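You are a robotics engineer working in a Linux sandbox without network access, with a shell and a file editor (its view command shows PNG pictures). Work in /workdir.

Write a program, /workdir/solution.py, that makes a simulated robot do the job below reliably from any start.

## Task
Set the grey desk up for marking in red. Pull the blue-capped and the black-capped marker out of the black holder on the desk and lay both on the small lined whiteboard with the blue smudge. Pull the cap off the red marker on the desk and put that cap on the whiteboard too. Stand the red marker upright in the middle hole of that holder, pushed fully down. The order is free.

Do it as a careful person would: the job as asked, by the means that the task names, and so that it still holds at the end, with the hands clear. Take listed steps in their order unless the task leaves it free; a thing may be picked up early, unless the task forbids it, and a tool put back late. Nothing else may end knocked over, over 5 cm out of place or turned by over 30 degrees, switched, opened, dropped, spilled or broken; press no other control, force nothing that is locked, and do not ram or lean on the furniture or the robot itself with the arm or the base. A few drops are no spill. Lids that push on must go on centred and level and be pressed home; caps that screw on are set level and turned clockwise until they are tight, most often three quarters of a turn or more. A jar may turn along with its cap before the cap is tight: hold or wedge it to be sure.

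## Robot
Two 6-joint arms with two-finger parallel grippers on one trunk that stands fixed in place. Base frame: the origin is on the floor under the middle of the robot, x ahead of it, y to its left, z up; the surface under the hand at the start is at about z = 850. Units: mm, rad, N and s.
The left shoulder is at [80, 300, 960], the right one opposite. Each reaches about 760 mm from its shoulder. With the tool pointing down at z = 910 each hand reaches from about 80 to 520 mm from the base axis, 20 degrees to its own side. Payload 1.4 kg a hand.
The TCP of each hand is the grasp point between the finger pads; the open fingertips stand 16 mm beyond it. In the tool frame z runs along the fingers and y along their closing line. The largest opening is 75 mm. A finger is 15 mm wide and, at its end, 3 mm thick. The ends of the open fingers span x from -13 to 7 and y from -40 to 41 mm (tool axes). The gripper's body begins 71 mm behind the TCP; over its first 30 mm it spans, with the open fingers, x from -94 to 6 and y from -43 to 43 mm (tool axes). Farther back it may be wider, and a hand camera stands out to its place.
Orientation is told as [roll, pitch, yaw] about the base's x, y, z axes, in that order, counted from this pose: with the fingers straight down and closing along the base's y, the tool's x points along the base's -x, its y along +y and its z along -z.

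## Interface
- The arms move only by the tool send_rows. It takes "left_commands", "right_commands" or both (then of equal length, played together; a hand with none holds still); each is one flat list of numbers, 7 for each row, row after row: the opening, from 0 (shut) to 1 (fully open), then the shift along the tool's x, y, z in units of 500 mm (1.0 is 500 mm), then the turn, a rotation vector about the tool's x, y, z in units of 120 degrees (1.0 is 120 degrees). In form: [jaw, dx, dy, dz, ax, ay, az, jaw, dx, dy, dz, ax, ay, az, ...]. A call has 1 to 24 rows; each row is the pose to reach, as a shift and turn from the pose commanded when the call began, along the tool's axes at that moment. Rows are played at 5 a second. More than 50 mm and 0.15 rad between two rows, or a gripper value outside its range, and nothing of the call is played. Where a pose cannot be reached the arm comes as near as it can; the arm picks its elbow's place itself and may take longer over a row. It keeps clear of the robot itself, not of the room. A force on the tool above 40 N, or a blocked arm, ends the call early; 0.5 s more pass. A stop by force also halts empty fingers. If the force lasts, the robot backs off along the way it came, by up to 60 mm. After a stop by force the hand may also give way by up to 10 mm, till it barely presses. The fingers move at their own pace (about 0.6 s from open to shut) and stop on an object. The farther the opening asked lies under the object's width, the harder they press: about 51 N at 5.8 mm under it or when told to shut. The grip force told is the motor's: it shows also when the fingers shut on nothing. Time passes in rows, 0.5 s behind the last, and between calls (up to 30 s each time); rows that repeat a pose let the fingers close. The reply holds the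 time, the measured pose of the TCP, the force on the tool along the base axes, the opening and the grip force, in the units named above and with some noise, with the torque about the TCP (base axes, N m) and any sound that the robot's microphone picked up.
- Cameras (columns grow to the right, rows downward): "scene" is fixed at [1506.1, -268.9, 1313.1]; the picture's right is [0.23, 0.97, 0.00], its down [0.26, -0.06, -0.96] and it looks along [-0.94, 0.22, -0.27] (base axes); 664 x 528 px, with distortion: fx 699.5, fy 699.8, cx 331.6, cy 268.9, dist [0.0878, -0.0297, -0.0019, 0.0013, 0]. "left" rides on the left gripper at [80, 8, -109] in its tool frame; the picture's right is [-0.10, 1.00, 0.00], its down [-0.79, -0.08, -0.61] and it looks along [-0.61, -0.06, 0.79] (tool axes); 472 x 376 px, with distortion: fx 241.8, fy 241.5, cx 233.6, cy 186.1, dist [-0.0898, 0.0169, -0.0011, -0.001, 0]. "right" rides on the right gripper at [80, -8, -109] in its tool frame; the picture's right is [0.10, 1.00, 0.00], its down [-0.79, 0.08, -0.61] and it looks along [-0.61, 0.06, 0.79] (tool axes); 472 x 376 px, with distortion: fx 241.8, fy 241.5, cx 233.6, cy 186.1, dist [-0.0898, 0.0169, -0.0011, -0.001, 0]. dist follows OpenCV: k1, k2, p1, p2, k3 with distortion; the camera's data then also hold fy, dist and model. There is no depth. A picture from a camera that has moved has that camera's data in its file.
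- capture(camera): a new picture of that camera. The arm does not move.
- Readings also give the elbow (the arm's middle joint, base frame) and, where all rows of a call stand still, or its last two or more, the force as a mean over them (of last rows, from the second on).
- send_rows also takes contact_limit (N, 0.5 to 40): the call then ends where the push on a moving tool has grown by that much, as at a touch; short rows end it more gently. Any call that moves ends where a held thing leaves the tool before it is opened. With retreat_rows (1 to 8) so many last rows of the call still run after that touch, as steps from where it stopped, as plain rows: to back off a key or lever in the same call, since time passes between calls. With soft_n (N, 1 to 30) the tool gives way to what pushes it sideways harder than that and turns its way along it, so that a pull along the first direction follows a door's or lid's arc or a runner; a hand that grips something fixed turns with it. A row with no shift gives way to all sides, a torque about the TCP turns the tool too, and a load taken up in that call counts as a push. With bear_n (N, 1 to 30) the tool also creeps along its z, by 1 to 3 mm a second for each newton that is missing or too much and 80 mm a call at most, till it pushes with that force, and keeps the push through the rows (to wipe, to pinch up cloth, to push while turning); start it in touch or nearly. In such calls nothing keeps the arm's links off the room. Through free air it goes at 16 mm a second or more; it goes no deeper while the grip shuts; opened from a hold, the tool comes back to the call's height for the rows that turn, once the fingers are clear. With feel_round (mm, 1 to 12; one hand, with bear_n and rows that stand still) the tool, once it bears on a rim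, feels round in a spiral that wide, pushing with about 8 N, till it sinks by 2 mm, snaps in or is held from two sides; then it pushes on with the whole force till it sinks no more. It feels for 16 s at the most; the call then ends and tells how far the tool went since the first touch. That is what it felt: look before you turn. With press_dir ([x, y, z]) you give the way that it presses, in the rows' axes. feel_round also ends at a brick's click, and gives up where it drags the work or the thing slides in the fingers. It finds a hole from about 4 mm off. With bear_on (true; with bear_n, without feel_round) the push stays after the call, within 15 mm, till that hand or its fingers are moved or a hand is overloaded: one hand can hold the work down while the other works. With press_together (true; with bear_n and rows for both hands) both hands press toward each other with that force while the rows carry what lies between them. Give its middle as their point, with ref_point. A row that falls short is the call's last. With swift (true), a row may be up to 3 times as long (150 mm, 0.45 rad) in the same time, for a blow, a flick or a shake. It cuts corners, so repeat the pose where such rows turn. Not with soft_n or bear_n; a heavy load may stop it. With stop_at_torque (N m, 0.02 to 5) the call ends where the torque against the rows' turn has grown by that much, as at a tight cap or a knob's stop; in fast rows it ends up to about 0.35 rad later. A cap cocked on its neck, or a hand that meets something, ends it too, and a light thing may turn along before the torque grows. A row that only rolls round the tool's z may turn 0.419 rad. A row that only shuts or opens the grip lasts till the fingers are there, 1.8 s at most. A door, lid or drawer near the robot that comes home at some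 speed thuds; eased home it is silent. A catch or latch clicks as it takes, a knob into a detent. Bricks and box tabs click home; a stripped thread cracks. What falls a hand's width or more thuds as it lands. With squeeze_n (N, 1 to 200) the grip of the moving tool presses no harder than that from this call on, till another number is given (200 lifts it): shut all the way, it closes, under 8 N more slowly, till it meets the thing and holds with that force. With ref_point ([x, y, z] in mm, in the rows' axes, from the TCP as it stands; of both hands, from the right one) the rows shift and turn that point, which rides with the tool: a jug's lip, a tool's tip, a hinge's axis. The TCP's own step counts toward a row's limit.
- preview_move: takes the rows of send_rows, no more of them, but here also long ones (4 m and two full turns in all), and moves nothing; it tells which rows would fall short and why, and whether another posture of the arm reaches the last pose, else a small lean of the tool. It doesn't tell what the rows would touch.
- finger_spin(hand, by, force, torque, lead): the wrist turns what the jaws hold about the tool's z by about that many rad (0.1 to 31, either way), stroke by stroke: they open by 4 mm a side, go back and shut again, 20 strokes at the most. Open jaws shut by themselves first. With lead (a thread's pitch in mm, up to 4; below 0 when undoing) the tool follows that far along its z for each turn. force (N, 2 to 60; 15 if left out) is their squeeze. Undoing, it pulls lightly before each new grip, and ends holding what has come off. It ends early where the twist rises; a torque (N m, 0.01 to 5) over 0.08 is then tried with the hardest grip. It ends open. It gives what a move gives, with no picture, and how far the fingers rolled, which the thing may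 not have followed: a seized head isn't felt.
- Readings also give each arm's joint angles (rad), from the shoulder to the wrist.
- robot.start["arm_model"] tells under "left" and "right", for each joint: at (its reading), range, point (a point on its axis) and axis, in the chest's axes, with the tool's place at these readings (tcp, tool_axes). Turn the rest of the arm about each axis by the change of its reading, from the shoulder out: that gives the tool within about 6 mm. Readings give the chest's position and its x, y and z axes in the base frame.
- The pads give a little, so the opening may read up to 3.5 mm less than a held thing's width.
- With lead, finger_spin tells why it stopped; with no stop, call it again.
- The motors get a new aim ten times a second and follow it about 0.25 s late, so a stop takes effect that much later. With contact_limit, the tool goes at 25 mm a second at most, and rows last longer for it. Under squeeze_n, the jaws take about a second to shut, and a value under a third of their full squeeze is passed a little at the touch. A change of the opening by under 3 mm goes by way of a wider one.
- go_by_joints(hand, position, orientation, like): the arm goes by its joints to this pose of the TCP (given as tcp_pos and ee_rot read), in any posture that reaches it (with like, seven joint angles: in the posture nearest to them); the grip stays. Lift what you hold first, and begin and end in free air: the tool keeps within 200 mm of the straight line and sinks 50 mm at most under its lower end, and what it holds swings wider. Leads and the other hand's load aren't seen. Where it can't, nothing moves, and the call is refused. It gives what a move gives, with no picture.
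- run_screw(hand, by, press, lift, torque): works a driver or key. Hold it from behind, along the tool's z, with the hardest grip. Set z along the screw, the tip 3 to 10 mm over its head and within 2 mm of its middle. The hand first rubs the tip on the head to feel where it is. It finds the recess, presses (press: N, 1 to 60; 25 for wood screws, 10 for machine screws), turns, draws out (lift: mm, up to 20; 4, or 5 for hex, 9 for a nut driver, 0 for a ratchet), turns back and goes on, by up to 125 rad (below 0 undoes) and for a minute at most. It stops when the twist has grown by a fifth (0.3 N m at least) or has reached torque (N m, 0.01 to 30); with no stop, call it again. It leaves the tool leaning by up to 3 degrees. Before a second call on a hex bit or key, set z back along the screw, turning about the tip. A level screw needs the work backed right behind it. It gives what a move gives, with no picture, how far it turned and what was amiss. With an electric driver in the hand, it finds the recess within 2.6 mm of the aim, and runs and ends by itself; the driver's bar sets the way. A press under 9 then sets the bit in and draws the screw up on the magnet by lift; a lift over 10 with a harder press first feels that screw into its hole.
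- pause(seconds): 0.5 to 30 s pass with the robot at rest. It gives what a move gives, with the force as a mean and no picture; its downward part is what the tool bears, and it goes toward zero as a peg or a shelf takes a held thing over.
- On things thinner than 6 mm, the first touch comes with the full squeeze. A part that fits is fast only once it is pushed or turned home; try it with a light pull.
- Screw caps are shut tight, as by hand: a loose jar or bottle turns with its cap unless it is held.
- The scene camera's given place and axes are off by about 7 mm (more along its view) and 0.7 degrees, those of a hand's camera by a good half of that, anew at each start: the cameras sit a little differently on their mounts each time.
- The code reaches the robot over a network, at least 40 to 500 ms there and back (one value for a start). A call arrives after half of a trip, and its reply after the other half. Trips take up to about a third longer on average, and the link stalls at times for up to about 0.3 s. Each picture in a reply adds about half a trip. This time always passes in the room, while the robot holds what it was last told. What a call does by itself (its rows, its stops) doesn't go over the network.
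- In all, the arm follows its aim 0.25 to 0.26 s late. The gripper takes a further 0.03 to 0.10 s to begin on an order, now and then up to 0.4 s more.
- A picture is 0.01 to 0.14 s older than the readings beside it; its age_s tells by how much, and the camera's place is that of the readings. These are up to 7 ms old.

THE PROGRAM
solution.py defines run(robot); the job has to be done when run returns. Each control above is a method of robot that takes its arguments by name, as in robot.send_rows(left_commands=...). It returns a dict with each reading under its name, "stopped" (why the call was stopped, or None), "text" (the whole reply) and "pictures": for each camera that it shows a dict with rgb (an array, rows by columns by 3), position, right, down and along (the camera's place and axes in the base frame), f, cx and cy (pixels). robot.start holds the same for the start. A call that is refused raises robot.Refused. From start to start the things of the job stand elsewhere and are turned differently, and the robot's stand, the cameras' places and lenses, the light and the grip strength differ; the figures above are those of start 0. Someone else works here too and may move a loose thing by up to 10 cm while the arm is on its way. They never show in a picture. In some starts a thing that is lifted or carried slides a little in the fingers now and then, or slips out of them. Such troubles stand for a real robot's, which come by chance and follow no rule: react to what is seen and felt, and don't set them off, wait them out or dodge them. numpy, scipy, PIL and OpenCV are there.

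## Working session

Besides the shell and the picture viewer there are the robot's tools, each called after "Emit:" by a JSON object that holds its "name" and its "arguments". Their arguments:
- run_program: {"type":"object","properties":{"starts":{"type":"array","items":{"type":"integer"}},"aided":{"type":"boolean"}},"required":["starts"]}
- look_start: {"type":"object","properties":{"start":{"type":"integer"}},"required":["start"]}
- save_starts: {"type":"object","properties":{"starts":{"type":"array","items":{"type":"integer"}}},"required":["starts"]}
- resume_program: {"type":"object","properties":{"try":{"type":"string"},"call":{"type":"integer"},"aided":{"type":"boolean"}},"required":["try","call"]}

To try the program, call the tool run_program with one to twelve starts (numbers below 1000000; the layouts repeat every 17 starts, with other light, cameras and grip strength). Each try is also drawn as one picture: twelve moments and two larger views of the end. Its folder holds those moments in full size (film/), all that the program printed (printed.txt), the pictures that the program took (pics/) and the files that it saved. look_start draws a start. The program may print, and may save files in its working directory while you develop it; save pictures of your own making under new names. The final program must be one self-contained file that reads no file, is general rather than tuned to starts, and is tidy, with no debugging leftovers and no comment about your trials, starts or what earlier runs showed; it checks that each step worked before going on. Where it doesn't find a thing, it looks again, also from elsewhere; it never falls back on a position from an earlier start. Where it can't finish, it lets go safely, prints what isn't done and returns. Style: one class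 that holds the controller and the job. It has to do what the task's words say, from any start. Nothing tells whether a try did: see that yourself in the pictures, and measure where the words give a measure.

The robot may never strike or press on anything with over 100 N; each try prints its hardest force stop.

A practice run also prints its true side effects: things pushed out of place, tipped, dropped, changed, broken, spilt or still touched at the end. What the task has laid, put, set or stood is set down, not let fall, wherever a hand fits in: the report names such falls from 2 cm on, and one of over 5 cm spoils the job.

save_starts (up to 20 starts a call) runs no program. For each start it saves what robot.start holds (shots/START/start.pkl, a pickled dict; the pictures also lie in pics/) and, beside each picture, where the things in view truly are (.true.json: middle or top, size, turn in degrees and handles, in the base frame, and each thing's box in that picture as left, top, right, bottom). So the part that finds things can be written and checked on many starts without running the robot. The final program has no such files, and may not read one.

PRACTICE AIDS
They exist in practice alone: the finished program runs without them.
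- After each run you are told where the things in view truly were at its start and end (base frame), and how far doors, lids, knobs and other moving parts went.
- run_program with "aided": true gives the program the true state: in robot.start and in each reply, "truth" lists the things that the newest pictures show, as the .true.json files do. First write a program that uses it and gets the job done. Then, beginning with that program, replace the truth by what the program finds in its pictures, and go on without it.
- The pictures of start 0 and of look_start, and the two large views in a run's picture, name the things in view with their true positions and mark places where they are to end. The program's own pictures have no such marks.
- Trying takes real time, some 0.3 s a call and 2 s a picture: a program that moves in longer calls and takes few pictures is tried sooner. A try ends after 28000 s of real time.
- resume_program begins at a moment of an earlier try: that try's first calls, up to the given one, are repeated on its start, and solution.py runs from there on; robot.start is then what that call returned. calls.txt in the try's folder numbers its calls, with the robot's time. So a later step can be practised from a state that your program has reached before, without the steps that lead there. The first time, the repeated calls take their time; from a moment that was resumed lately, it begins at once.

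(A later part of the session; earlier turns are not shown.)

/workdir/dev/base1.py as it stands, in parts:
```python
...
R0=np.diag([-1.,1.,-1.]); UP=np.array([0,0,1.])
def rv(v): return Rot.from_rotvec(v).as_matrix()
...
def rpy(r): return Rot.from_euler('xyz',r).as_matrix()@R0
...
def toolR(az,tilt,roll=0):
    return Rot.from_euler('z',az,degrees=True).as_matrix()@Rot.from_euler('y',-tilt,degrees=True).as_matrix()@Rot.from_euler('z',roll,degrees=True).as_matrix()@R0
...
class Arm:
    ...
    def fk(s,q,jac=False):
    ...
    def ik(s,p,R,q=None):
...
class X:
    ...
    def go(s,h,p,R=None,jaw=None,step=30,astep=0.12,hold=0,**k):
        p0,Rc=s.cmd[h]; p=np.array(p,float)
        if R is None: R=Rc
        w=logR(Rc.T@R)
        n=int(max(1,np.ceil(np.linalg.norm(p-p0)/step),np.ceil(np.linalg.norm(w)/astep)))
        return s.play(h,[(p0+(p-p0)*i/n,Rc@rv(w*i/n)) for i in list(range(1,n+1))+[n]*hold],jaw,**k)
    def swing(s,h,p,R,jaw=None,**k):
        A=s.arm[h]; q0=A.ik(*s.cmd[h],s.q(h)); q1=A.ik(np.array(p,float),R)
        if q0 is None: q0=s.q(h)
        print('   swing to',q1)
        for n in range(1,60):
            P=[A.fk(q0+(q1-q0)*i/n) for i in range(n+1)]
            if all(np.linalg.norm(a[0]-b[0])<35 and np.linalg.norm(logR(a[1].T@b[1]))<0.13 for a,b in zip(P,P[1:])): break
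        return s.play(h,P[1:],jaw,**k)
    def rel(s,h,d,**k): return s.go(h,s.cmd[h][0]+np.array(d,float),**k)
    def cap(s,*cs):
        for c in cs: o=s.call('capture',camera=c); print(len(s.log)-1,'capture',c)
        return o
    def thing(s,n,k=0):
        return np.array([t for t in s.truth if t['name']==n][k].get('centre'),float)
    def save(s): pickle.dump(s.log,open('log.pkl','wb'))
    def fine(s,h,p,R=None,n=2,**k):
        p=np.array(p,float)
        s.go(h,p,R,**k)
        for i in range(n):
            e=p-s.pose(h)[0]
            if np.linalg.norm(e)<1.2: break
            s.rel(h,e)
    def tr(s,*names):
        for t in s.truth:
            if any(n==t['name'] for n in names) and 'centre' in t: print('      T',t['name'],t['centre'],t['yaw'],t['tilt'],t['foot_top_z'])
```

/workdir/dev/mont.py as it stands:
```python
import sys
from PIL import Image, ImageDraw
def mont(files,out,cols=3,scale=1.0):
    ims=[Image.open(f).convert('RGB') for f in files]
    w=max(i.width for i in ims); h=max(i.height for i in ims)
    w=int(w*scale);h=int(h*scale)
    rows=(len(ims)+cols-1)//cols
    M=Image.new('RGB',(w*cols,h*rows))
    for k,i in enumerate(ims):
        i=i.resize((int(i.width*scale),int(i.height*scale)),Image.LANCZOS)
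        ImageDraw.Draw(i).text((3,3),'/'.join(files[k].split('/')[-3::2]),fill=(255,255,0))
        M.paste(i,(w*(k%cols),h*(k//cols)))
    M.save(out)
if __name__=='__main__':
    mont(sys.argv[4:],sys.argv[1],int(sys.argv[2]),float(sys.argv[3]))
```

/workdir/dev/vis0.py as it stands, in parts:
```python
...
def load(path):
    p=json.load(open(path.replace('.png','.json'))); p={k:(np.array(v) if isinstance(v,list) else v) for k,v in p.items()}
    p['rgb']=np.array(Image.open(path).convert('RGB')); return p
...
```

View /tmp/m.png

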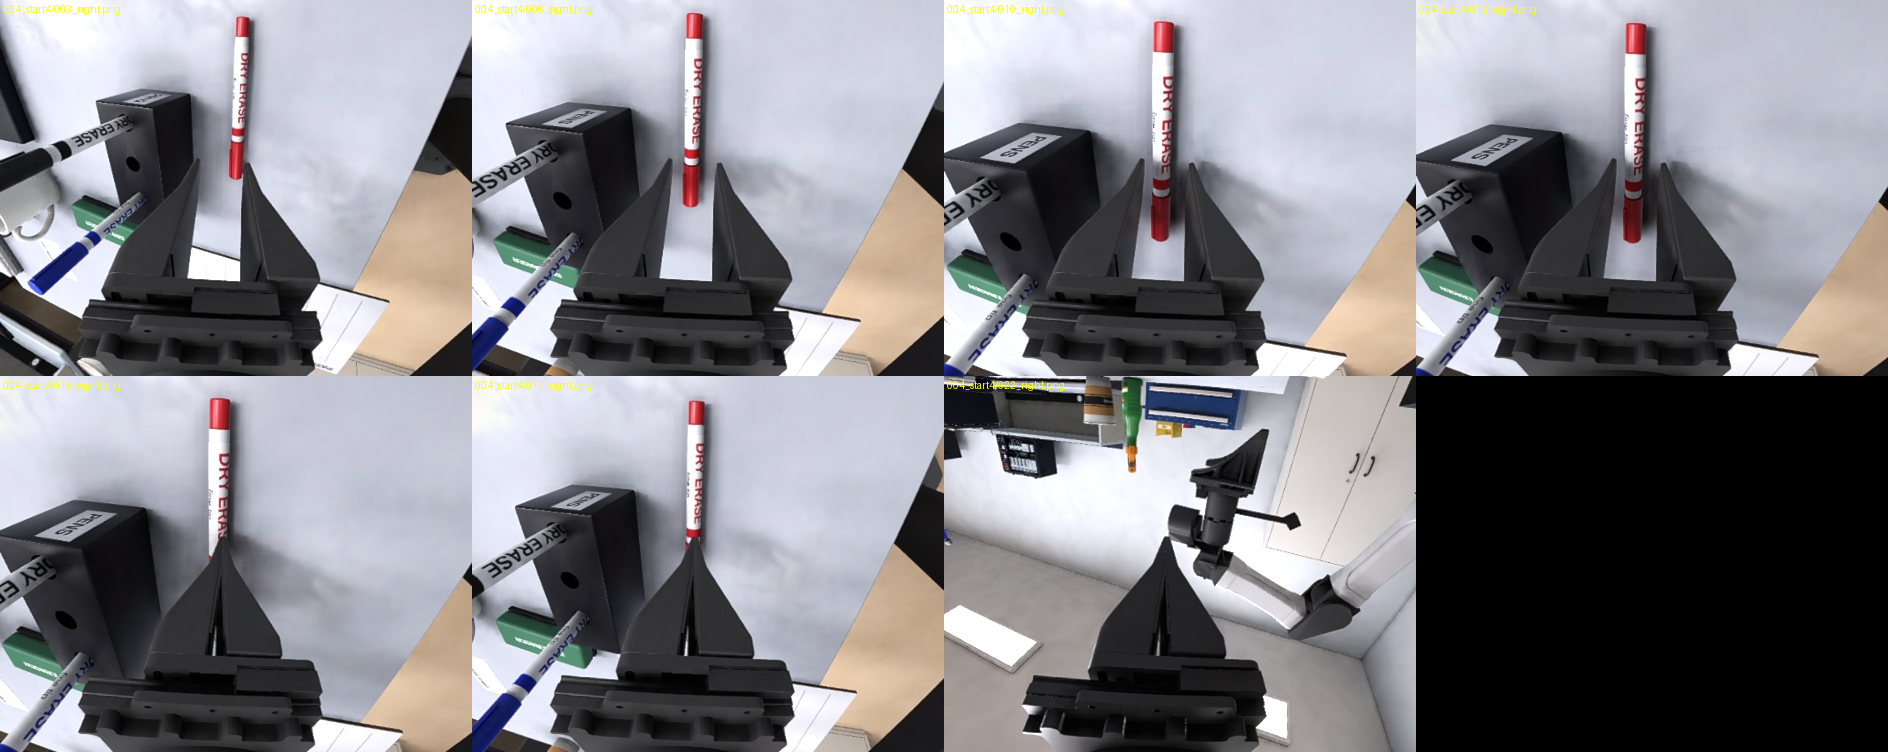

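View /tmp/m2.png

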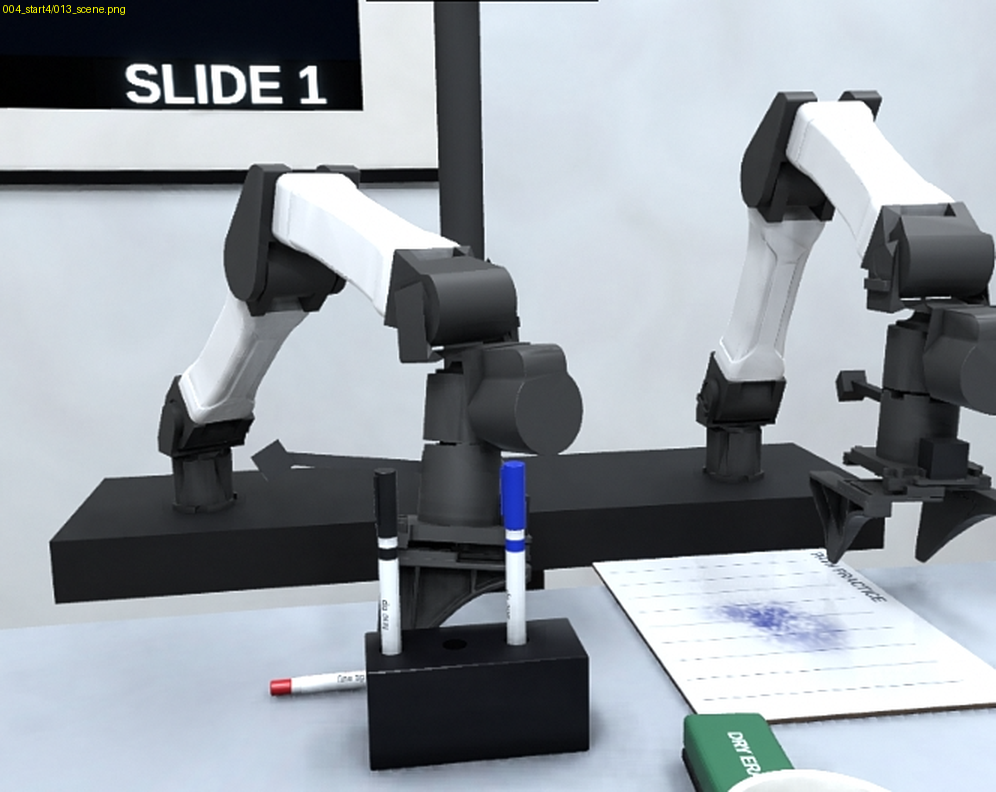

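```bash
cd /workdir/dev; cat > e3.py <<'EOF'
def pickR(lean,roll,yaw=90):
    return rv(np.radians([0,0,yaw]))@rv([np.radians(-roll),0,0])@rv([0,np.radians(lean),0])@R0
def run(robot):
    x=X(robot); RM='red marker'; HO='desk marker holder'
    try:
        red=x.thing(RM); wb=x.thing('lap whiteboard')
        x.go('left',[380,300,950])
        for k,n in enumerate(('blue marker','black marker')):
            m=x.thing(n)
            az=np.degrees(np.arctan2(m[1]-300,m[0]-60)); R=toolR(az,85)
            g=np.array([m[0],m[1],962])-R[:,2]*8
            x.swing('left',g-R[:,2]*110+[0,0,10],R,jaw=0.55); x.cap('left')
            x.go('left',g-R[:,2]*50,R); x.cap('left')
            x.fine('left',g,R)
            x.rel('left',[0,0,0],jaw=0,hold=1)
            x.rel('left',[0,0,65],step=10); x.tr(n,HO)
            x.rel('left',-R[:,2]*100)
            p=np.array([wb[0]-25,wb[1]+45-90*k,915]); az=np.degrees(np.arctan2(p[1]-300,p[0]-60))
            x.swing('left',p,toolR(az,-3)); x.cap('left','scene')
            x.rel('left',[0,0,-52],step=10); x.tr(n)
            x.rel('left',[0,0,0],jaw=0.35,hold=1)
            x.rel('left',[-10,0,50]); x.tr(n)
        x.go('right',[380,-300,950])
        R=pickR(8,10)
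        g=np.array([red[0],red[1]+9,856])-R[:,2]*10
        x.swing('right',g-R[:,2]*90,pickR(8,18),jaw=0.36)
        x.cap('right')
        x.go('right',g-R[:,2]*45,R)
        x.fine('right',g-R[:,2]*15+[1,0,0],R)
        x.rel('right',[0,0,0],bear_n=3,hold=6)
        x.cap('right')
        x.rel('right',[0,0,0],jaw=0,hold=1); x.tr(RM)
        x.cap('right')
        x.rel('right',-R[:,2]*50); x.tr(RM)
        x.cap('right')
        P=np.array([420,-20,985.]); R=toolR(70,82)
        x.swing('left',[380,300,950],toolR(0,20))
        x.swing('right',[400,-150,1000],toolR(40,82)); x.tr(RM)
        x.go('right',P,R); x.cap('right','scene'); x.tr(RM,'marker cap')
        m=x.thing(RM); c=min([np.array(t['centre']) for t in x.truth if t['name']=='marker cap'],key=lambda c:np.linalg.norm(c-m))
        if m[2]<900: return
        RL=toolR(-65,85); g=c+[0,0,2]-RL[:,2]*8
        x.swing('left',g-RL[:,2]*130,RL,jaw=0.45); x.cap('left')
        x.go('left',g-RL[:,2]*50,RL); x.cap('left')
        x.fine('left',g,RL); x.cap('left','right','scene')
        x.rel('left',[0,0,0],jaw=0,hold=1); x.tr(RM,'marker cap'); x.cap('left','right')
        for i in range(8):
            o=x.rel('left',[0,0,12],step=6,hold=1); x.tr(RM,'marker cap'); print('      right',o['right_tcp_pos'],o['right_wrist_force'])
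        x.cap('left','right','scene')
        x.rel('left',-RL[:,2]*100)
        p=np.array([wb[0]-25,wb[1],915]); az=np.degrees(np.arctan2(p[1]-300,p[0]-60))
        x.swing('left',p,toolR(az,-3)); x.cap('left','scene')
        x.rel('left',[0,0,-52],step=10); x.tr('marker cap')
        x.rel('left',[0,0,0],jaw=0.35,hold=1); x.tr('marker cap')
        x.rel('left',[-10,0,50]); x.cap('left'); x.tr('marker cap')
        hole=x.thing(HO)+[0,-11.5,31]
        az=np.degrees(np.arctan2(hole[1]+300,hole[0]-60)); R=toolR(az,82)
        x.swing('right',hole+[-90,-40,100],R); x.cap('right')
        x.go('right',hole+[0,0,95]-R[:,2]*10,R); x.cap('right','scene'); x.tr(RM)
        x.swing('left',hole+[-50,110,80],toolR(-50,50),jaw=1); x.cap('left')
        x.swing('left',hole+[-30,80,50],toolR(-60,55),jaw=1); x.cap('left','scene'); x.tr(RM,HO)
    finally:
        x.save()
EOF
cat base1.py e3.py > ../solution.py; python3 -c "
from base1 import *
st=pickle.load(open('../shots/0/start.pkl','rb')); L=Arm(st,'left');Rr=Arm(st,'right')
hole=np.array([600,-81,912.])
print(L.ik(hole+[-50,110,80],toolR(-50,50)),L.ik(hole+[-30,80,50],toolR(-60,55)))"
```

```text
[ 0.43  0.57  1.24  0.51  1.24 -0.3 ] [ 0.42  0.71  1.18  0.4   1.07 -0.39]
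```

Emit:
{"name": "run_program", "arguments": {"starts": [4], "aided": true}}

```text
start 4: the program ran to its end; ended at 107 s after 93 calls; force stops 0; side effects: desk marker red is still touched; picture: runs/005_start4/film.png
truly, at the start (base frame, mm): blue marker middle [600.0, -43.0, 948.0], turned -90.0 degrees; lap whiteboard middle [466.0, 182.0, 852.0], turned 0.0 degrees; black marker middle [600.0, -120.0, 948.0], turned -50.0 degrees; red marker middle [519.0, -134.0, 856.0], turned 0.0 degrees; lap whiteboard top [466.0, 182.0, 855.0], turned 0.0 degrees; desk marker holder second hole top [600.0, -81.0, 882.0], turned -90.0 degrees; marker cap middle [519.0, -78.0, 857.0], turned 0.0 degrees; marker cap middle [600.0, -120.0, 1004.0], turned -50.0 degrees; desk marker holder middle [600.0, -70.0, 881.0], turned -90.0 degrees; marker cap middle [600.0, -43.0, 1004.0], turned -90.0 degrees; board eraser middle [710.0, 65.0, 865.0], turned -6.0 degrees; board cleaner spray middle [720.0, 505.0, 962.0], turned 60.0 degrees; pendant reset key middle [752.0, -534.0, 897.0], slid to -0.0 (shut 0.0, open 2.0)
truly, at the end (base frame, mm): blue marker middle [431.0, 232.0, 861.0], turned -101.0 degrees; lap whiteboard middle [464.0, 187.0, 852.0], turned 0.0 degrees; black marker middle [434.0, 138.0, 861.0], turned -112.0 degrees; red marker middle [592.0, -83.0, 993.0], turned -120.0 degrees; lap whiteboard top [464.0, 187.0, 855.0], turned 0.0 degrees; desk marker holder second hole top [601.0, -81.0, 882.0], turned -89.0 degrees; desk marker holder middle [601.0, -69.0, 881.0], turned -89.0 degrees; marker cap middle [485.0, 115.0, 862.0], turned -112.0 degrees; board eraser middle [710.0, 65.0, 865.0], turned -6.0 degrees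; marker cap middle [440.0, 182.0, 862.0], turned -108.0 degrees; marker cap middle [486.0, 220.0, 862.0], turned -101.0 degrees; mug middle [855.0, 50.0, 897.0], turned 110.0 degrees; laptop space bar middle [949.0, -212.0, 875.0], slid to -0.0 (shut 0.0, open 2.0); pre-inked stamp middle [960.0, 110.0, 881.0], turned -80.0 degrees; black laptop middle [974.0, -222.0, 862.0], turned -89.0 degrees
truly, parts that move: pendant reset key slides from 0 (shut) to 2 (open) mm: -0 at the start, -0 to -0 on the way, -0 at the end; board cleaner spray trigger turns from 0 (shut) to 20 (open) degrees: -0 at the start, -0 to -0 on the way, -0 at the end; laptop space bar slides from 0 (shut) to 2 (open) mm: -0 at the start, -0 to -0 on the way, -0 at the end
 1055.0] -65.0 4 [1034.0, 1075.0]
      T marker cap [485.0, 115.0, 862.0] -112.0 89 [853.0, 871.0]
      T marker cap [486.0, 220.0, 862.0] -101.0 89 [853.0, 871.0]
      right [425.2, -17.5, 1000.8] [0.1, -0.5, 4.6]
73 capture left
74 capture right
75 capture scene
   !! 76 heard: pop
76 t 89.7 left at [ 374.2   77.9 1135.4] err [ 2.91 -1.55  2.19] rot [-0.12 -0.53  0.29] F [3.2, -2.0, 2.5] gap 12.3 52.3
   swing to [ 0.3   0.77  1.04  1.39  1.57 -0.  ]
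77 t 93.2 left at [440.7 182.2 918.2] err [-0.3  0.2  3.2] rot [-0.36 -0.39 -0.2 ] F [0.1, 0.8, -0.4] gap 12.2 52.5
78 capture left
79 capture scene
80 t 95.6 left at [442.5 180.4 876.2] err [ 1.5 -1.6 13.2] rot [-0.57 -0.86 -0.2 ] F [3.8, 0.0, 5.8] gap 12.2 52.1
      T marker cap [441.0, 182.0, 864.0] -30.0 82 [855.0, 874.0]
      T marker cap [486.0, 220.0, 862.0] -101.0 89 [853.0, 871.0]
      T marker cap [485.0, 115.0, 862.0] -112.0 89 [853.0, 871.0]
81 t 97.5 left at [441.5 180.7 877.2] err [ 0.5 -1.3 14.2] rot [-0.5  -0.65 -0.2 ] F [-2.6, 0.7, -0.7] gap 26.0 0.0
      T marker cap [440.0, 182.0, 862.0] -108.0 90 [854.0, 869.0]
      T marker cap [486.0, 220.0, 862.0] -101.0 89 [853.0, 871.0]
      T marker cap [485.0, 115.0, 862.0] -112.0 89 [853.0, 871.0]
82 t 98.6 left at [429.1 183.9 906.5] err [-1.9  1.9 -6.5] rot [ 0.07  0.8  -0.31] F [0.7, -0.9, -3.2] gap 26.0 0.1
83 capture left
      T marker cap [440.0, 182.0, 862.0] -108.0 90 [854.0, 869.0]
      T marker cap [486.0, 220.0, 862.0] -101.0 89 [853.0, 871.0]
      T marker cap [485.0, 115.0, 862.0] -112.0 89 [853.0, 871.0]
   swing to [ 0.38  0.08  2.3  -0.66  1.56 -0.  ]
84 t 100.9 right at [ 511.5 -119.5  992.1] err [  0.51   1.01 -19.89] rot [-0.52  1.41  0.54] F [3.1, 2.1, -1.8] gap 9.7 52.5
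85 capture right
86 t 102.4 right at [590.4 -86.8 994.6] err [ -1.42  -2.58 -13.79] rot [-0.24  0.53  0.15] F [-7.6, -4.9, 0.1] gap 9.7 52.4
87 capture right
88 capture scene
      T red marker [591.0, -83.0, 993.0] -120.0 2 [926.0, 1059.0]
   swing to [ 0.43  0.57  1.23  0.51  1.23 -0.3 ]
89 t 105.4 left at [551.1  33.5 984.4] err [ 0.1  4.  -7.6] rot [0.95 1.06 0.68] F [-2.0, 2.4, -1.4] gap 75.0 0.1
90 capture left
   swing to [ 0.42  0.71  1.18  0.4   1.07 -0.39]
91 t 106.8 left at [568.5   3.2 963.6] err [-2.49  3.7   1.6 ] rot [0.28 0.09 0.51] F [-9.1, 3.1, -1.6] gap 75.0 0.1
92 capture left
93 capture scene
      T red marker [592.0, -83.0, 993.0] -120.0 2 [927.0, 1059.0]
      T desk marker holder [601.0, -69.0, 881.0] -89.0 0 [850.0, 912.0]
```

```bash
cd /workdir; grep -v "T marker cap \[48" runs/005_start4/printed.txt | sed -n 1,125p | cut -c1-160; P=runs/005_start4/pics; ls $P/*png | xargs -n1 basename | tr '\n' ' '
```

```text
1 t 1.2 left at [378.4 299.4 945. ] err [-1.6 -0.6 -5. ] rot [0.   0.86 0.11] F [-1.5, -0.3, -2.5] gap 75.1 0.0
   swing to [ 0.57  0.29  2.23 -0.87  1.57 -0.  ]
2 t 4.5 left at [503.5  20.6 977.6] err [ 2.73  0.57 -4.68] rot [0.63 0.92 0.34] F [5.2, -2.9, -2.1] gap 41.1 0.1
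3 capture left
4 t 6.1 left at [551.5  -8.8 971.4] err [0.27 3.22 4.34] rot [-0.2  -0.38  0.34] F [-6.3, 3.2, 0.4] gap 41.1 0.1
5 capture left
6 t 7.4 left at [593.8 -35.4 968.3] err [0.53 3.33 5.6 ] rot [-0.23 -0.43  0.22] F [-4.4, 2.0, 1.4] gap 41.1 0.0
7 t 8.3 left at [591.9 -38.7 958.3] err [-0.85  3.35  1.21] rot [ 0.25  0.35 -0.01] F [-2.3, 3.0, 1.7] gap 41.1 0.1
8 t 9.2 left at [593.9 -40.5 963.4] err [-0.22  1.58  1.91] rot [-0.07 -0.19  0.05] F [-5.1, 3.6, 1.8] gap 41.1 0.1
9 t 10.7 left at [593.7 -40.7 963.6] err [-0.42  1.38  2.11] rot [-0.1  -0.17 -0.06] F [-3.1, 2.4, -0.3] gap 9.3 52.0
10 t 12.8 left at [ 593.6  -41.4 1013. ] err [ -0.52   0.68 -13.49] rot [ 0.52  1.   -0.17] F [0.9, -1.7, -3.2] gap 9.3 52.0
      T blue marker [600.0, -43.0, 996.0] -92.0 1 [930.0, 1062.0]
      T desk marker holder [600.0, -70.0, 881.0] -90.0 0 [850.0, 912.0]
11 t 14.3 left at [ 511.6   10.4 1029.3] err [ 1.57 -0.93 -5.91] rot [ 0.34  0.7  -0.12] F [6.1, -2.8, -1.2] gap 9.3 52.2
   swing to [ 0.19  0.71  1.13  1.35  1.57 -0.  ]
12 t 17.7 left at [440.1 225.1 917.4] err [-0.89 -1.9   2.4 ] rot [-0.17 -0.28 -0.32] F [-9.9, 1.6, -3.1] gap 9.3 52.5
13 capture left
14 capture scene
15 t 20.1 left at [443.3 225.6 871.3] err [ 2.31 -1.4   8.3 ] rot [-0.17 -0.86 -0.15] F [1.5, -0.6, 3.2] gap 9.3 52.2
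      T blue marker [433.0, 227.0, 862.0] -100.0 88 [853.0, 872.0]
16 t 21.8 left at [442.6 224.6 871.9] err [ 1.61 -2.4   8.9 ] rot [-0.32 -0.77 -0.26] F [-2.7, 0.0, 0.1] gap 26.2 0.1
17 t 22.9 left at [429.1 227.6 906.5] err [-1.89  0.6  -6.5 ] rot [-0.08  0.81 -0.14] F [-2.7, -0.5, -2.8] gap 26.2 0.1
      T blue marker [433.0, 227.0, 861.0] -101.0 89 [853.0, 869.0]
   swing to [ 0.66  0.43  2.03 -0.8   1.57 -0.  ]
18 t 26.1 left at [508.  -46.7 974.3] err [ 0.79  1.13 -7.98] rot [0.35 0.77 0.41] F [3.5, -2.8, -0.3] gap 41.3 0.0
19 capture left
20 t 27.6 left at [554.6 -81.7 970.6] err [0.21 2.83 3.54] rot [-0.47 -0.4   0.41] F [-7.0, 4.3, 0.9] gap 41.3 0.1
21 capture left
22 t 29.0 left at [ 593.  -112.1  969.4] err [-0.71  3.01  6.7 ] rot [-0.55 -0.48  0.24] F [-7.8, 6.0, 1.4] gap 41.3 0.1
23 t 29.9 left at [ 594.7 -114.8  959.3] err [0.28 3.31 3.31] rot [-0.19 -0.04  0.29] F [-6.3, 5.3, 0.0] gap 41.3 0.0
24 t 30.8 left at [ 594.9 -115.9  961.9] err [1.47 2.52 2.51] rot [-0.3  -0.17  0.18] F [-3.5, 3.4, 0.4] gap 41.3 0.0
25 t 32.0 left at [ 594.1 -117.1  961.6] err [0.67 1.32 2.21] rot [-0.26 -0.2   0.12] F [-2.0, 2.4, 0.1] gap 9.2 52.2
26 t 34.1 left at [ 593.5 -117.6 1007.6] err [  0.07   0.82 -16.79] rot [0.6  1.31 0.02] F [-0.5, 0.8, -2.0] gap 9.3 52.3
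      T black marker [601.0, -119.0, 993.0] -55.0 1 [927.0, 1059.0]
      T desk marker holder [601.0, -69.0, 881.0] -89.0 0 [850.0, 912.0]
27 t 35.6 left at [ 516.3  -57.4 1024.8] err [ 1.51 -0.14 -8.31] rot [ 0.36  0.98 -0.04] F [6.8, -5.1, -0.7] gap 9.3 51.7
   swing to [ 0.4   0.86  0.88  1.46  1.57 -0.  ]
28 t 38.8 left at [440.3 135.9 918. ] err [-0.69 -1.1   3.  ] rot [-0.43 -0.27 -0.14] F [-9.8, 3.5, -3.9] gap 9.3 52.4
29 capture left
30 capture scene
31 t 41.2 left at [442.  134.2 873.4] err [ 1.01 -2.8  10.4 ] rot [-0.46 -0.63 -0.21] F [8.7, -4.5, 5.4] gap 9.1 52.0
      T black marker [434.0, 138.0, 864.0] -105.0 87 [853.0, 874.0]
32 t 42.9 left at [441.2 134.5 872.8] err [ 0.21 -2.5   9.8 ] rot [-0.54 -0.54 -0.2 ] F [-2.9, 1.7, -0.3] gap 26.1 0.1
33 t 44.0 left at [430.1 138.3 904.9] err [-0.89  1.3  -8.1 ] rot [ 0.29  1.1  -0.32] F [0.5, -0.1, -1.6] gap 26.1 0.1
      T black marker [434.0, 138.0, 861.0] -112.0 89 [853.0, 869.0]
34 t 45.3 right at [ 378.8 -298.7  944.8] err [-1.2  1.3 -5.2] rot [-0.01  0.86  0.06] F [-0.5, -0.2, -3.0] gap 75.2 0.1
   swing to [ 0.58  0.77  0.93  1.25  1.86 -1.  ]
35 t 48.6 right at [ 499.6 -111.3  956.5] err [-2.2  -0.22  2.98] rot [ 0.51  0.26 -0.58] F [-8.8, -5.8, -2.7] gap 27.1 0.0
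36 capture right
37 t 49.9 right at [ 508.1 -117.2  914.7] err [-1.44  0.15  5.06] rot [-0.04 -0.27  0.01] F [-8.2, -5.0, -1.5] gap 27.1 0.0
38 t 51.0 right at [ 516.6 -118.9  888.6] err [0.9  2.62 8.22] rot [ 0.35 -1.02  0.06] F [-2.1, -1.0, 1.0] gap 27.1 0.1
39 t 51.9 right at [ 514.9 -122.2  876.4] err [0.1  1.94 4.24] rot [ 0.07 -0.61  0.12] F [6.1, 3.6, 1.2] gap 27.1 0.0
40 t 52.8 right at [ 514.4 -122.5  877.8] err [-1.2   0.96  1.66] rot [-0.15 -0.38  0.03] F [-6.0, -2.2, -1.1] gap 27.1 0.0
41 t 54.9 right at [ 519.6 -123.4  869.5] err [ 4.    0.06 -6.64] rot [ 0.23 -1.02  0.11] F [3.1, 3.7, 6.0] gap 26.8 0.4
42 capture right
43 t 56.5 right at [ 519.8 -123.4  868.2] err [ 0.2  0.  -1.3] rot [-0.17  0.12  0.1 ] F [-0.5, 1.4, 3.1] gap 9.8 51.6
      T red marker [517.0, -134.0, 856.0] -4.0 89 [848.0, 865.0]
44 capture right
45 t 57.8 right at [ 510.4 -121.7  896.4] err [ -0.6   -5.26 -21.86] rot [-1.04  1.9  -0.15] F [-0.5, -0.9, -2.3] gap 9.8 52.2
      T red marker [508.0, -135.0, 884.0] -2.0 90 [876.0, 891.0]
46 capture right
   swing to [-0.    0.03  1.91  0.85  1.57 -0.  ]
47 t 60.2 left at [380.5 300.2 948.8] err [ 0.5  0.2 -1.2] rot [0.22 0.52 0.19] F [5.8, -1.5, 1.4] gap 26.1 0.1
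   swing to [ 0.22 -0.33  2.69 -0.63  1.1  -0.07]
48 t 64.1 right at [ 403.9 -151.2  987.5] err [  3.9   -1.2  -12.49] rot [-0.54  1.48 -0.33] F [3.4, 1.8, 1.1] gap 9.8 51.6
      T red marker [402.0, -143.0, 985.0] -99.0 1 [919.0, 1051.0]
49 t 65.8 right at [421.9 -24.5 973.3] err [  1.9  -4.5 -11.7] rot [-0.32  1.29 -0.81] F [-1.5, -1.3, 2.7] gap 9.8 51.7
50 capture right
51 capture scene
      T red marker [415.0, -16.0, 969.0] -70.0 1 [903.0, 1035.0]
      T marker cap [416.0, -16.0, 1025.0] -70.0 1 [1005.0, 1045.0]
   swing to [ 0.19 -0.35  2.57 -0.5   0.63 -0.12]
52 t 69.6 left at [ 360.2  109.5 1037.5] err [ 2.3   0.9  -1.52] rot [0.19 0.69 0.57] F [5.6, 1.5, 2.1] gap 34.3 0.0
53 capture left
54 t 71.1 left at [ 389.8   39.4 1029.5] err [-1.78  3.03 -2.56] rot [ 0.53  0.29 -0.2 ] F [-4.3, 3.2, -1.0] gap 34.3 0.1
55 capture left
56 t 72.5 left at [ 410.9   -5.9 1024.5] err [-1.73  2.88 -3.2 ] rot [ 0.57  0.2  -0.21] F [-3.6, 4.0, -0.3] gap 34.3 0.1
57 t 73.4 left at [ 413.6   -9.6 1030.1] err [-0.76  2.05 -0.79] rot [ 0.16 -0.47 -0.22] F [-5.2, 3.8, -0.8] gap 34.3 0.1
58 t 74.2 left at [ 413.6   -9.5 1030.1] err [0.2  1.33 1.61] rot [ 0.22 -0.47 -0.23] F [-0.7, 2.4, 0.7] gap 34.3 0.3
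59 capture left
60 capture right
61 capture scene
62 t 76.5 left at [ 414.1   -9.4 1030. ] err [0.7  1.43 1.51] rot [ 0.04 -0.01  0.25] F [-0.2, 1.0, 2.8] gap 12.3 52.1
      T red marker [415.0, -16.0, 969.0] -70.0 1 [903.0, 1035.0]
      T marker cap [416.0, -16.0, 1025.0] -70.0 0 [1005.0, 1045.0]
63 capture left
64 capture right
65 t 78.3 left at [ 413.8   -9.3 1030.8] err [ 0.4   1.53 -9.69] rot [0.39 0.8  0.22] F [0.8, -0.3, -4.1] gap 12.3 51.5
      T red marker [415.0, -16.0, 969.0] -70.0 1 [903.0, 1036.0]
      T marker cap [416.0, -16.0, 1026.0] -70.0 1 [1005.0, 1046.0]
      right [422.3, -24.2, 973.7] [-3.3, -1.8, -0.4]
66 t 79.6 left at [ 413.4   -8.5 1033. ] err [  0.     2.33 -19.49] rot [1.42 2.43 0.33] F [1.4, 0.4, -5.3] gap 12.2 51.9
      T red marker [414.0, -14.0, 971.0] -70.0 1 [905.0, 1037.0]
      T marker cap [415.0, -15.0, 1027.0] -70.0 2 [1007.0, 1048.0]
      right [421.0, -23.4, 975.2] [-2.6, -2.7, -0.2]
67 t 80.9 left at [ 412.7   -7.8 1037.2] err [ -0.7    3.03 -27.29] rot [2.31 3.07 0.51] F [0.6, 0.7, -6.2] gap 12.2 51.9
      T red marker [414.0, -13.0, 975.0] -69.0 1 [909.0, 1041.0]
      T marker cap [415.0, -14.0, 1031.0] -70.0 3 [1011.0, 1051.0]
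      right [421.2, -21.9, 978.7] [-2.2, -2.0, 0.7]
68 t 82.2 left at [ 412.7   -6.7 1042. ] err [ -0.7    4.13 -34.49] rot [3.24 3.64 0.57] F [0.8, 0.4, -7.6] gap 12.3 51.7
      T red marker [414.0, -11.0, 979.0] -69.0 2 [913.0, 1045.0]
      T marker cap [415.0, -13.0, 1035.0] -69.0 3 [1015.0, 1056.0]
      right [421.6, -20.7, 982.8] [-1.8, -1.2, 0.5]
69 t 83.5 left at [ 413.5   -6.  1047. ] err [  0.1    4.83 -41.49] rot [4.28 4.35 0.75] F [1.6, 0.2, -8.4] gap 12.3 51.5
      T red marker [415.0, -10.0, 984.0] -69.0 2 [917.0, 1050.0]
      T marker cap [416.0, -12.0, 1040.0] -68.0 4 [1019.0, 1060.0]
      right [422.8, -19.6, 987.0] [-0.2, -1.3, 1.7]
70 t 84.8 left at [ 413.6   -5.4 1052.2] err [  0.2    5.43 -48.29] rot [5.14 5.01 0.99] F [0.5, 0.3, -8.5] gap 12.3 52.3
      T red marker [415.0, -9.0, 988.0] -69.0 3 [922.0, 1054.0]
      T marker cap [416.0, -12.0, 1044.0] -67.0 4 [1024.0, 1065.0]
      right [423.2, -18.8, 991.4] [-1.0, -0.7, 2.8]
71 t 86.1 left at [ 414.7   -5.  1057.4] err [  1.3    5.83 -55.09] rot [6.   5.59 1.11] F [-2.9, 2.8, -11.1] gap 12.4 51.7
      T red marker [416.0, -8.0, 993.0] -69.0 3 [927.0, 1060.0]
      T marker cap [417.0, -12.0, 1049.0] -66.0 4 [1029.0, 1070.0]
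      right [424.3, -18.1, 996.0] [0.7, -1.4, 3.7]
72 t 87.4 left at [ 415.1   -4.7 1063.2] err [  1.7    6.13 -61.29] rot [6.83 6.28 1.23] F [3.0, 0.3, -10.3] gap 12.4 51.9
      T red marker [417.0, -8.0, 998.0] -70.0 3 [932.0, 1065.0]
      T marker cap [417.0, -11.0, 1055.0] -65.0 4 [1034.0, 1075.0]
      right [425.2, -17.5, 1000.8] [0.1, -0.5, 4.6]
73 capture left
74 capture right
75 capture scene
   !! 76 heard: pop
76 t 89.7 left at [ 374.2   77.9 1135.4] err [ 2.91 -1.55  2.19] rot [-0.12 -0.53  0.29] F [3.2, -2.0, 2.5] gap 12.3 52.3
   swing to [ 0.3   0.77  1.04  1.39  1.57 -0.  ]
000_left.png 000_right.png 000_scene.png 003_left.png 006_left.png 015_left.png 017_scene.png 023_left.png 025_left.png 035_left.png 036_scene.png 043_right.png 050_right.png 053_right.png 055_right.png 060_right.png 061_scene.png 063_left.png 065_left.png 070_left.png 071_right.png 072_scene.png 074_left.png 075_right.png 086_left.png 087_right.png 088_scene.png 092_left.png 093_scene.png 098_left.png 100_right.png 102_right.png 103_scene.png 105_left.png 107_left.png 108_scene.png 
```

```bash
cd /workdir/dev; cat > an2.py <<'EOF'
from base1 import *
import sys
L=pickle.load(open(sys.argv[1],'rb')); st=L[0][2]
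h='left'
A=Arm(st,h); p=np.array(st[h+'_tcp_pos']); R=rpy(st[h+'_ee_rot'])
X=[];Y=[]
for i,(n,k,o) in enumerate(L):
    if n!='send_rows' or h+'_commands' not in k: continue
    r=np.array(k[h+'_commands'][-7:]); p=p+R@r[1:4]*500; R=R@rv(r[4:]*2*np.pi/3)
    q=np.array(o[h+'_joint angles'])[K]
    qc=A.ik(p,R,q); pf,Rf,J=A.fk(q,True); J[:3]/=1000
    tau=-J.T@np.r_[o[h+'_wrist_force'],o[h+'_ft_torque']]
    X.append(qc-q);Y.append(tau)
    if 56<i<77: print(i,'lag',(qc-q)*1000,'tau',tau,'T',o[h+'_ft_torque'],'right',np.array(o['right_joint angles'])[K]*1000,o['right_wrist_force'])
X=np.array(X);Y=np.array(Y)
for j in range(6): print(j,np.polyfit(X[:,j],Y[:,j],1),np.corrcoef(X[:,j],Y[:,j])[0,1])
EOF
python3 an2.py ../runs/005_start4/log.pkl; P=../runs/005_start4/pics; python3 mont.py /tmp/m.png 4 1.0 $P/050_right.png $P/053_right.png $P/060_right.png $P/063_left.png $P/065_left.png $P/070_left.png $P/074_left.png $P/092_left.png $P/100_right.png $P/102_right.png $P/105_left.png $P/107_left.png;  python3 mont.py /tmp/m2.png 3 1.0 $P/072_scene.png $P/088_scene.png $P/108_scene.png
```

```text
57 lag [ 5.18  3.26 -9.12  3.01  7.04 11.02] tau [-0.34  0.18 -1.49 -0.5   0.56 -0.06] T [-0.03, -0.09, -0.08] right [ 394.  178. 2328. -717.  764. -140.] [-2.5, -1.2, 1.6]
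58 lag [ 4.46  3.83  1.24 -5.83  8.33 10.89] tau [ 0.6   0.41 -0.07  0.01 -0.04  0.04] T [0.04, 0.0, -0.03] right [ 394.  178. 2328. -717.  764. -140.] [-2.6, -1.1, 0.1]
62 lag [ 2.47  3.83  1.24 -5.8  -0.64 -0.11] tau [ 0.26  1.09  0.87  0.35  0.02 -0.17] T [0.01, 0.21, -0.03] right [ 394.  178. 2328. -717.  766. -145.] [-1.2, -1.9, 0.5]
65 lag [  4.47 -14.75 -12.97  13.96  -0.65  -2.1 ] tau [ 0.08 -1.69 -1.4  -0.61 -0.07  0.03] T [-0.2, -0.09, -0.06] right [ 394.  178. 2328. -717.  763. -145.] [-3.3, -1.8, -0.4]
66 lag [  2.47 -24.71 -17.16  -8.88  -3.64  -0.1 ] tau [ 0.53 -2.17 -1.83 -0.76 -0.26  0.12] T [-0.22, -0.15, -0.04] right [ 394.  178. 2327. -724.  756. -134.] [-2.6, -2.7, -0.2]
67 lag [  2.47 -28.06 -24.29 -18.4   -7.64   8.9 ] tau [ 0.38 -2.42 -2.33 -0.93 -0.18  0.2 ] T [-0.19, -0.25, -0.05] right [ 394.  178. 2323. -735.  749. -126.] [-2.2, -2.0, 0.7]
68 lag [  2.47 -32.85 -30.31 -30.59 -12.64  18.9 ] tau [ 0.3  -3.03 -2.86 -1.13 -0.19  0.26] T [-0.18, -0.3, -0.09] right [ 394.  178. 2320. -747.  742. -119.] [-1.8, -1.2, 0.5]
69 lag [  2.47 -38.15 -32.19 -48.42 -15.64  29.9 ] tau [ 0.45 -3.36 -3.   -1.11 -0.33  0.41] T [-0.15, -0.42, -0.11] right [ 394.  178. 2314. -757.  738. -112.] [-0.2, -1.3, 1.7]
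70 lag [  0.48 -43.   -37.89 -59.86 -21.64  36.9 ] tau [ 0.15 -3.28 -3.2  -1.18 -0.22  0.48] T [-0.07, -0.51, -0.11] right [ 394.  175. 2311. -764.  737. -106.] [-1.0, -0.7, 2.8]
71 lag [  0.48 -51.48 -39.41 -73.87 -24.64  46.91] tau [ 0.05 -3.96 -4.99 -2.03 -0.08  0.49] T [-0.03, -0.6, -0.06] right [ 394.  171. 2307. -775.  737. -101.] [0.7, -1.4, 3.7]
72 lag [  0.49 -54.64 -41.77 -86.35 -29.63  51.91] tau [ 0.94 -4.31 -3.67 -1.28 -0.73  0.7 ] T [0.06, -0.58, -0.08] right [ 394.  166. 2304. -784.  737.  -94.] [0.1, -0.5, 4.6]
76 lag [ -5.02  -9.21   8.22  11.88 -11.57  -0.66] tau [ 0.15  0.28  1.41  0.76 -0.35  0.1 ] T [-0.06, -0.04, 0.07] right [ 396.  171. 2307. -728.  750. -138.] [0.4, -1.2, 1.2]
0 [18.08  0.08] 0.12633549795626423
1 [65.42 -0.27] 0.8205135325820061
2 [80.19 -0.35] 0.7704694266358404
3 [13.62 -0.21] 0.35973528018450385
4 [17.05  0.  ] 0.5716912011760523
5 [11.86 -0.01] 0.8615548571152796
```

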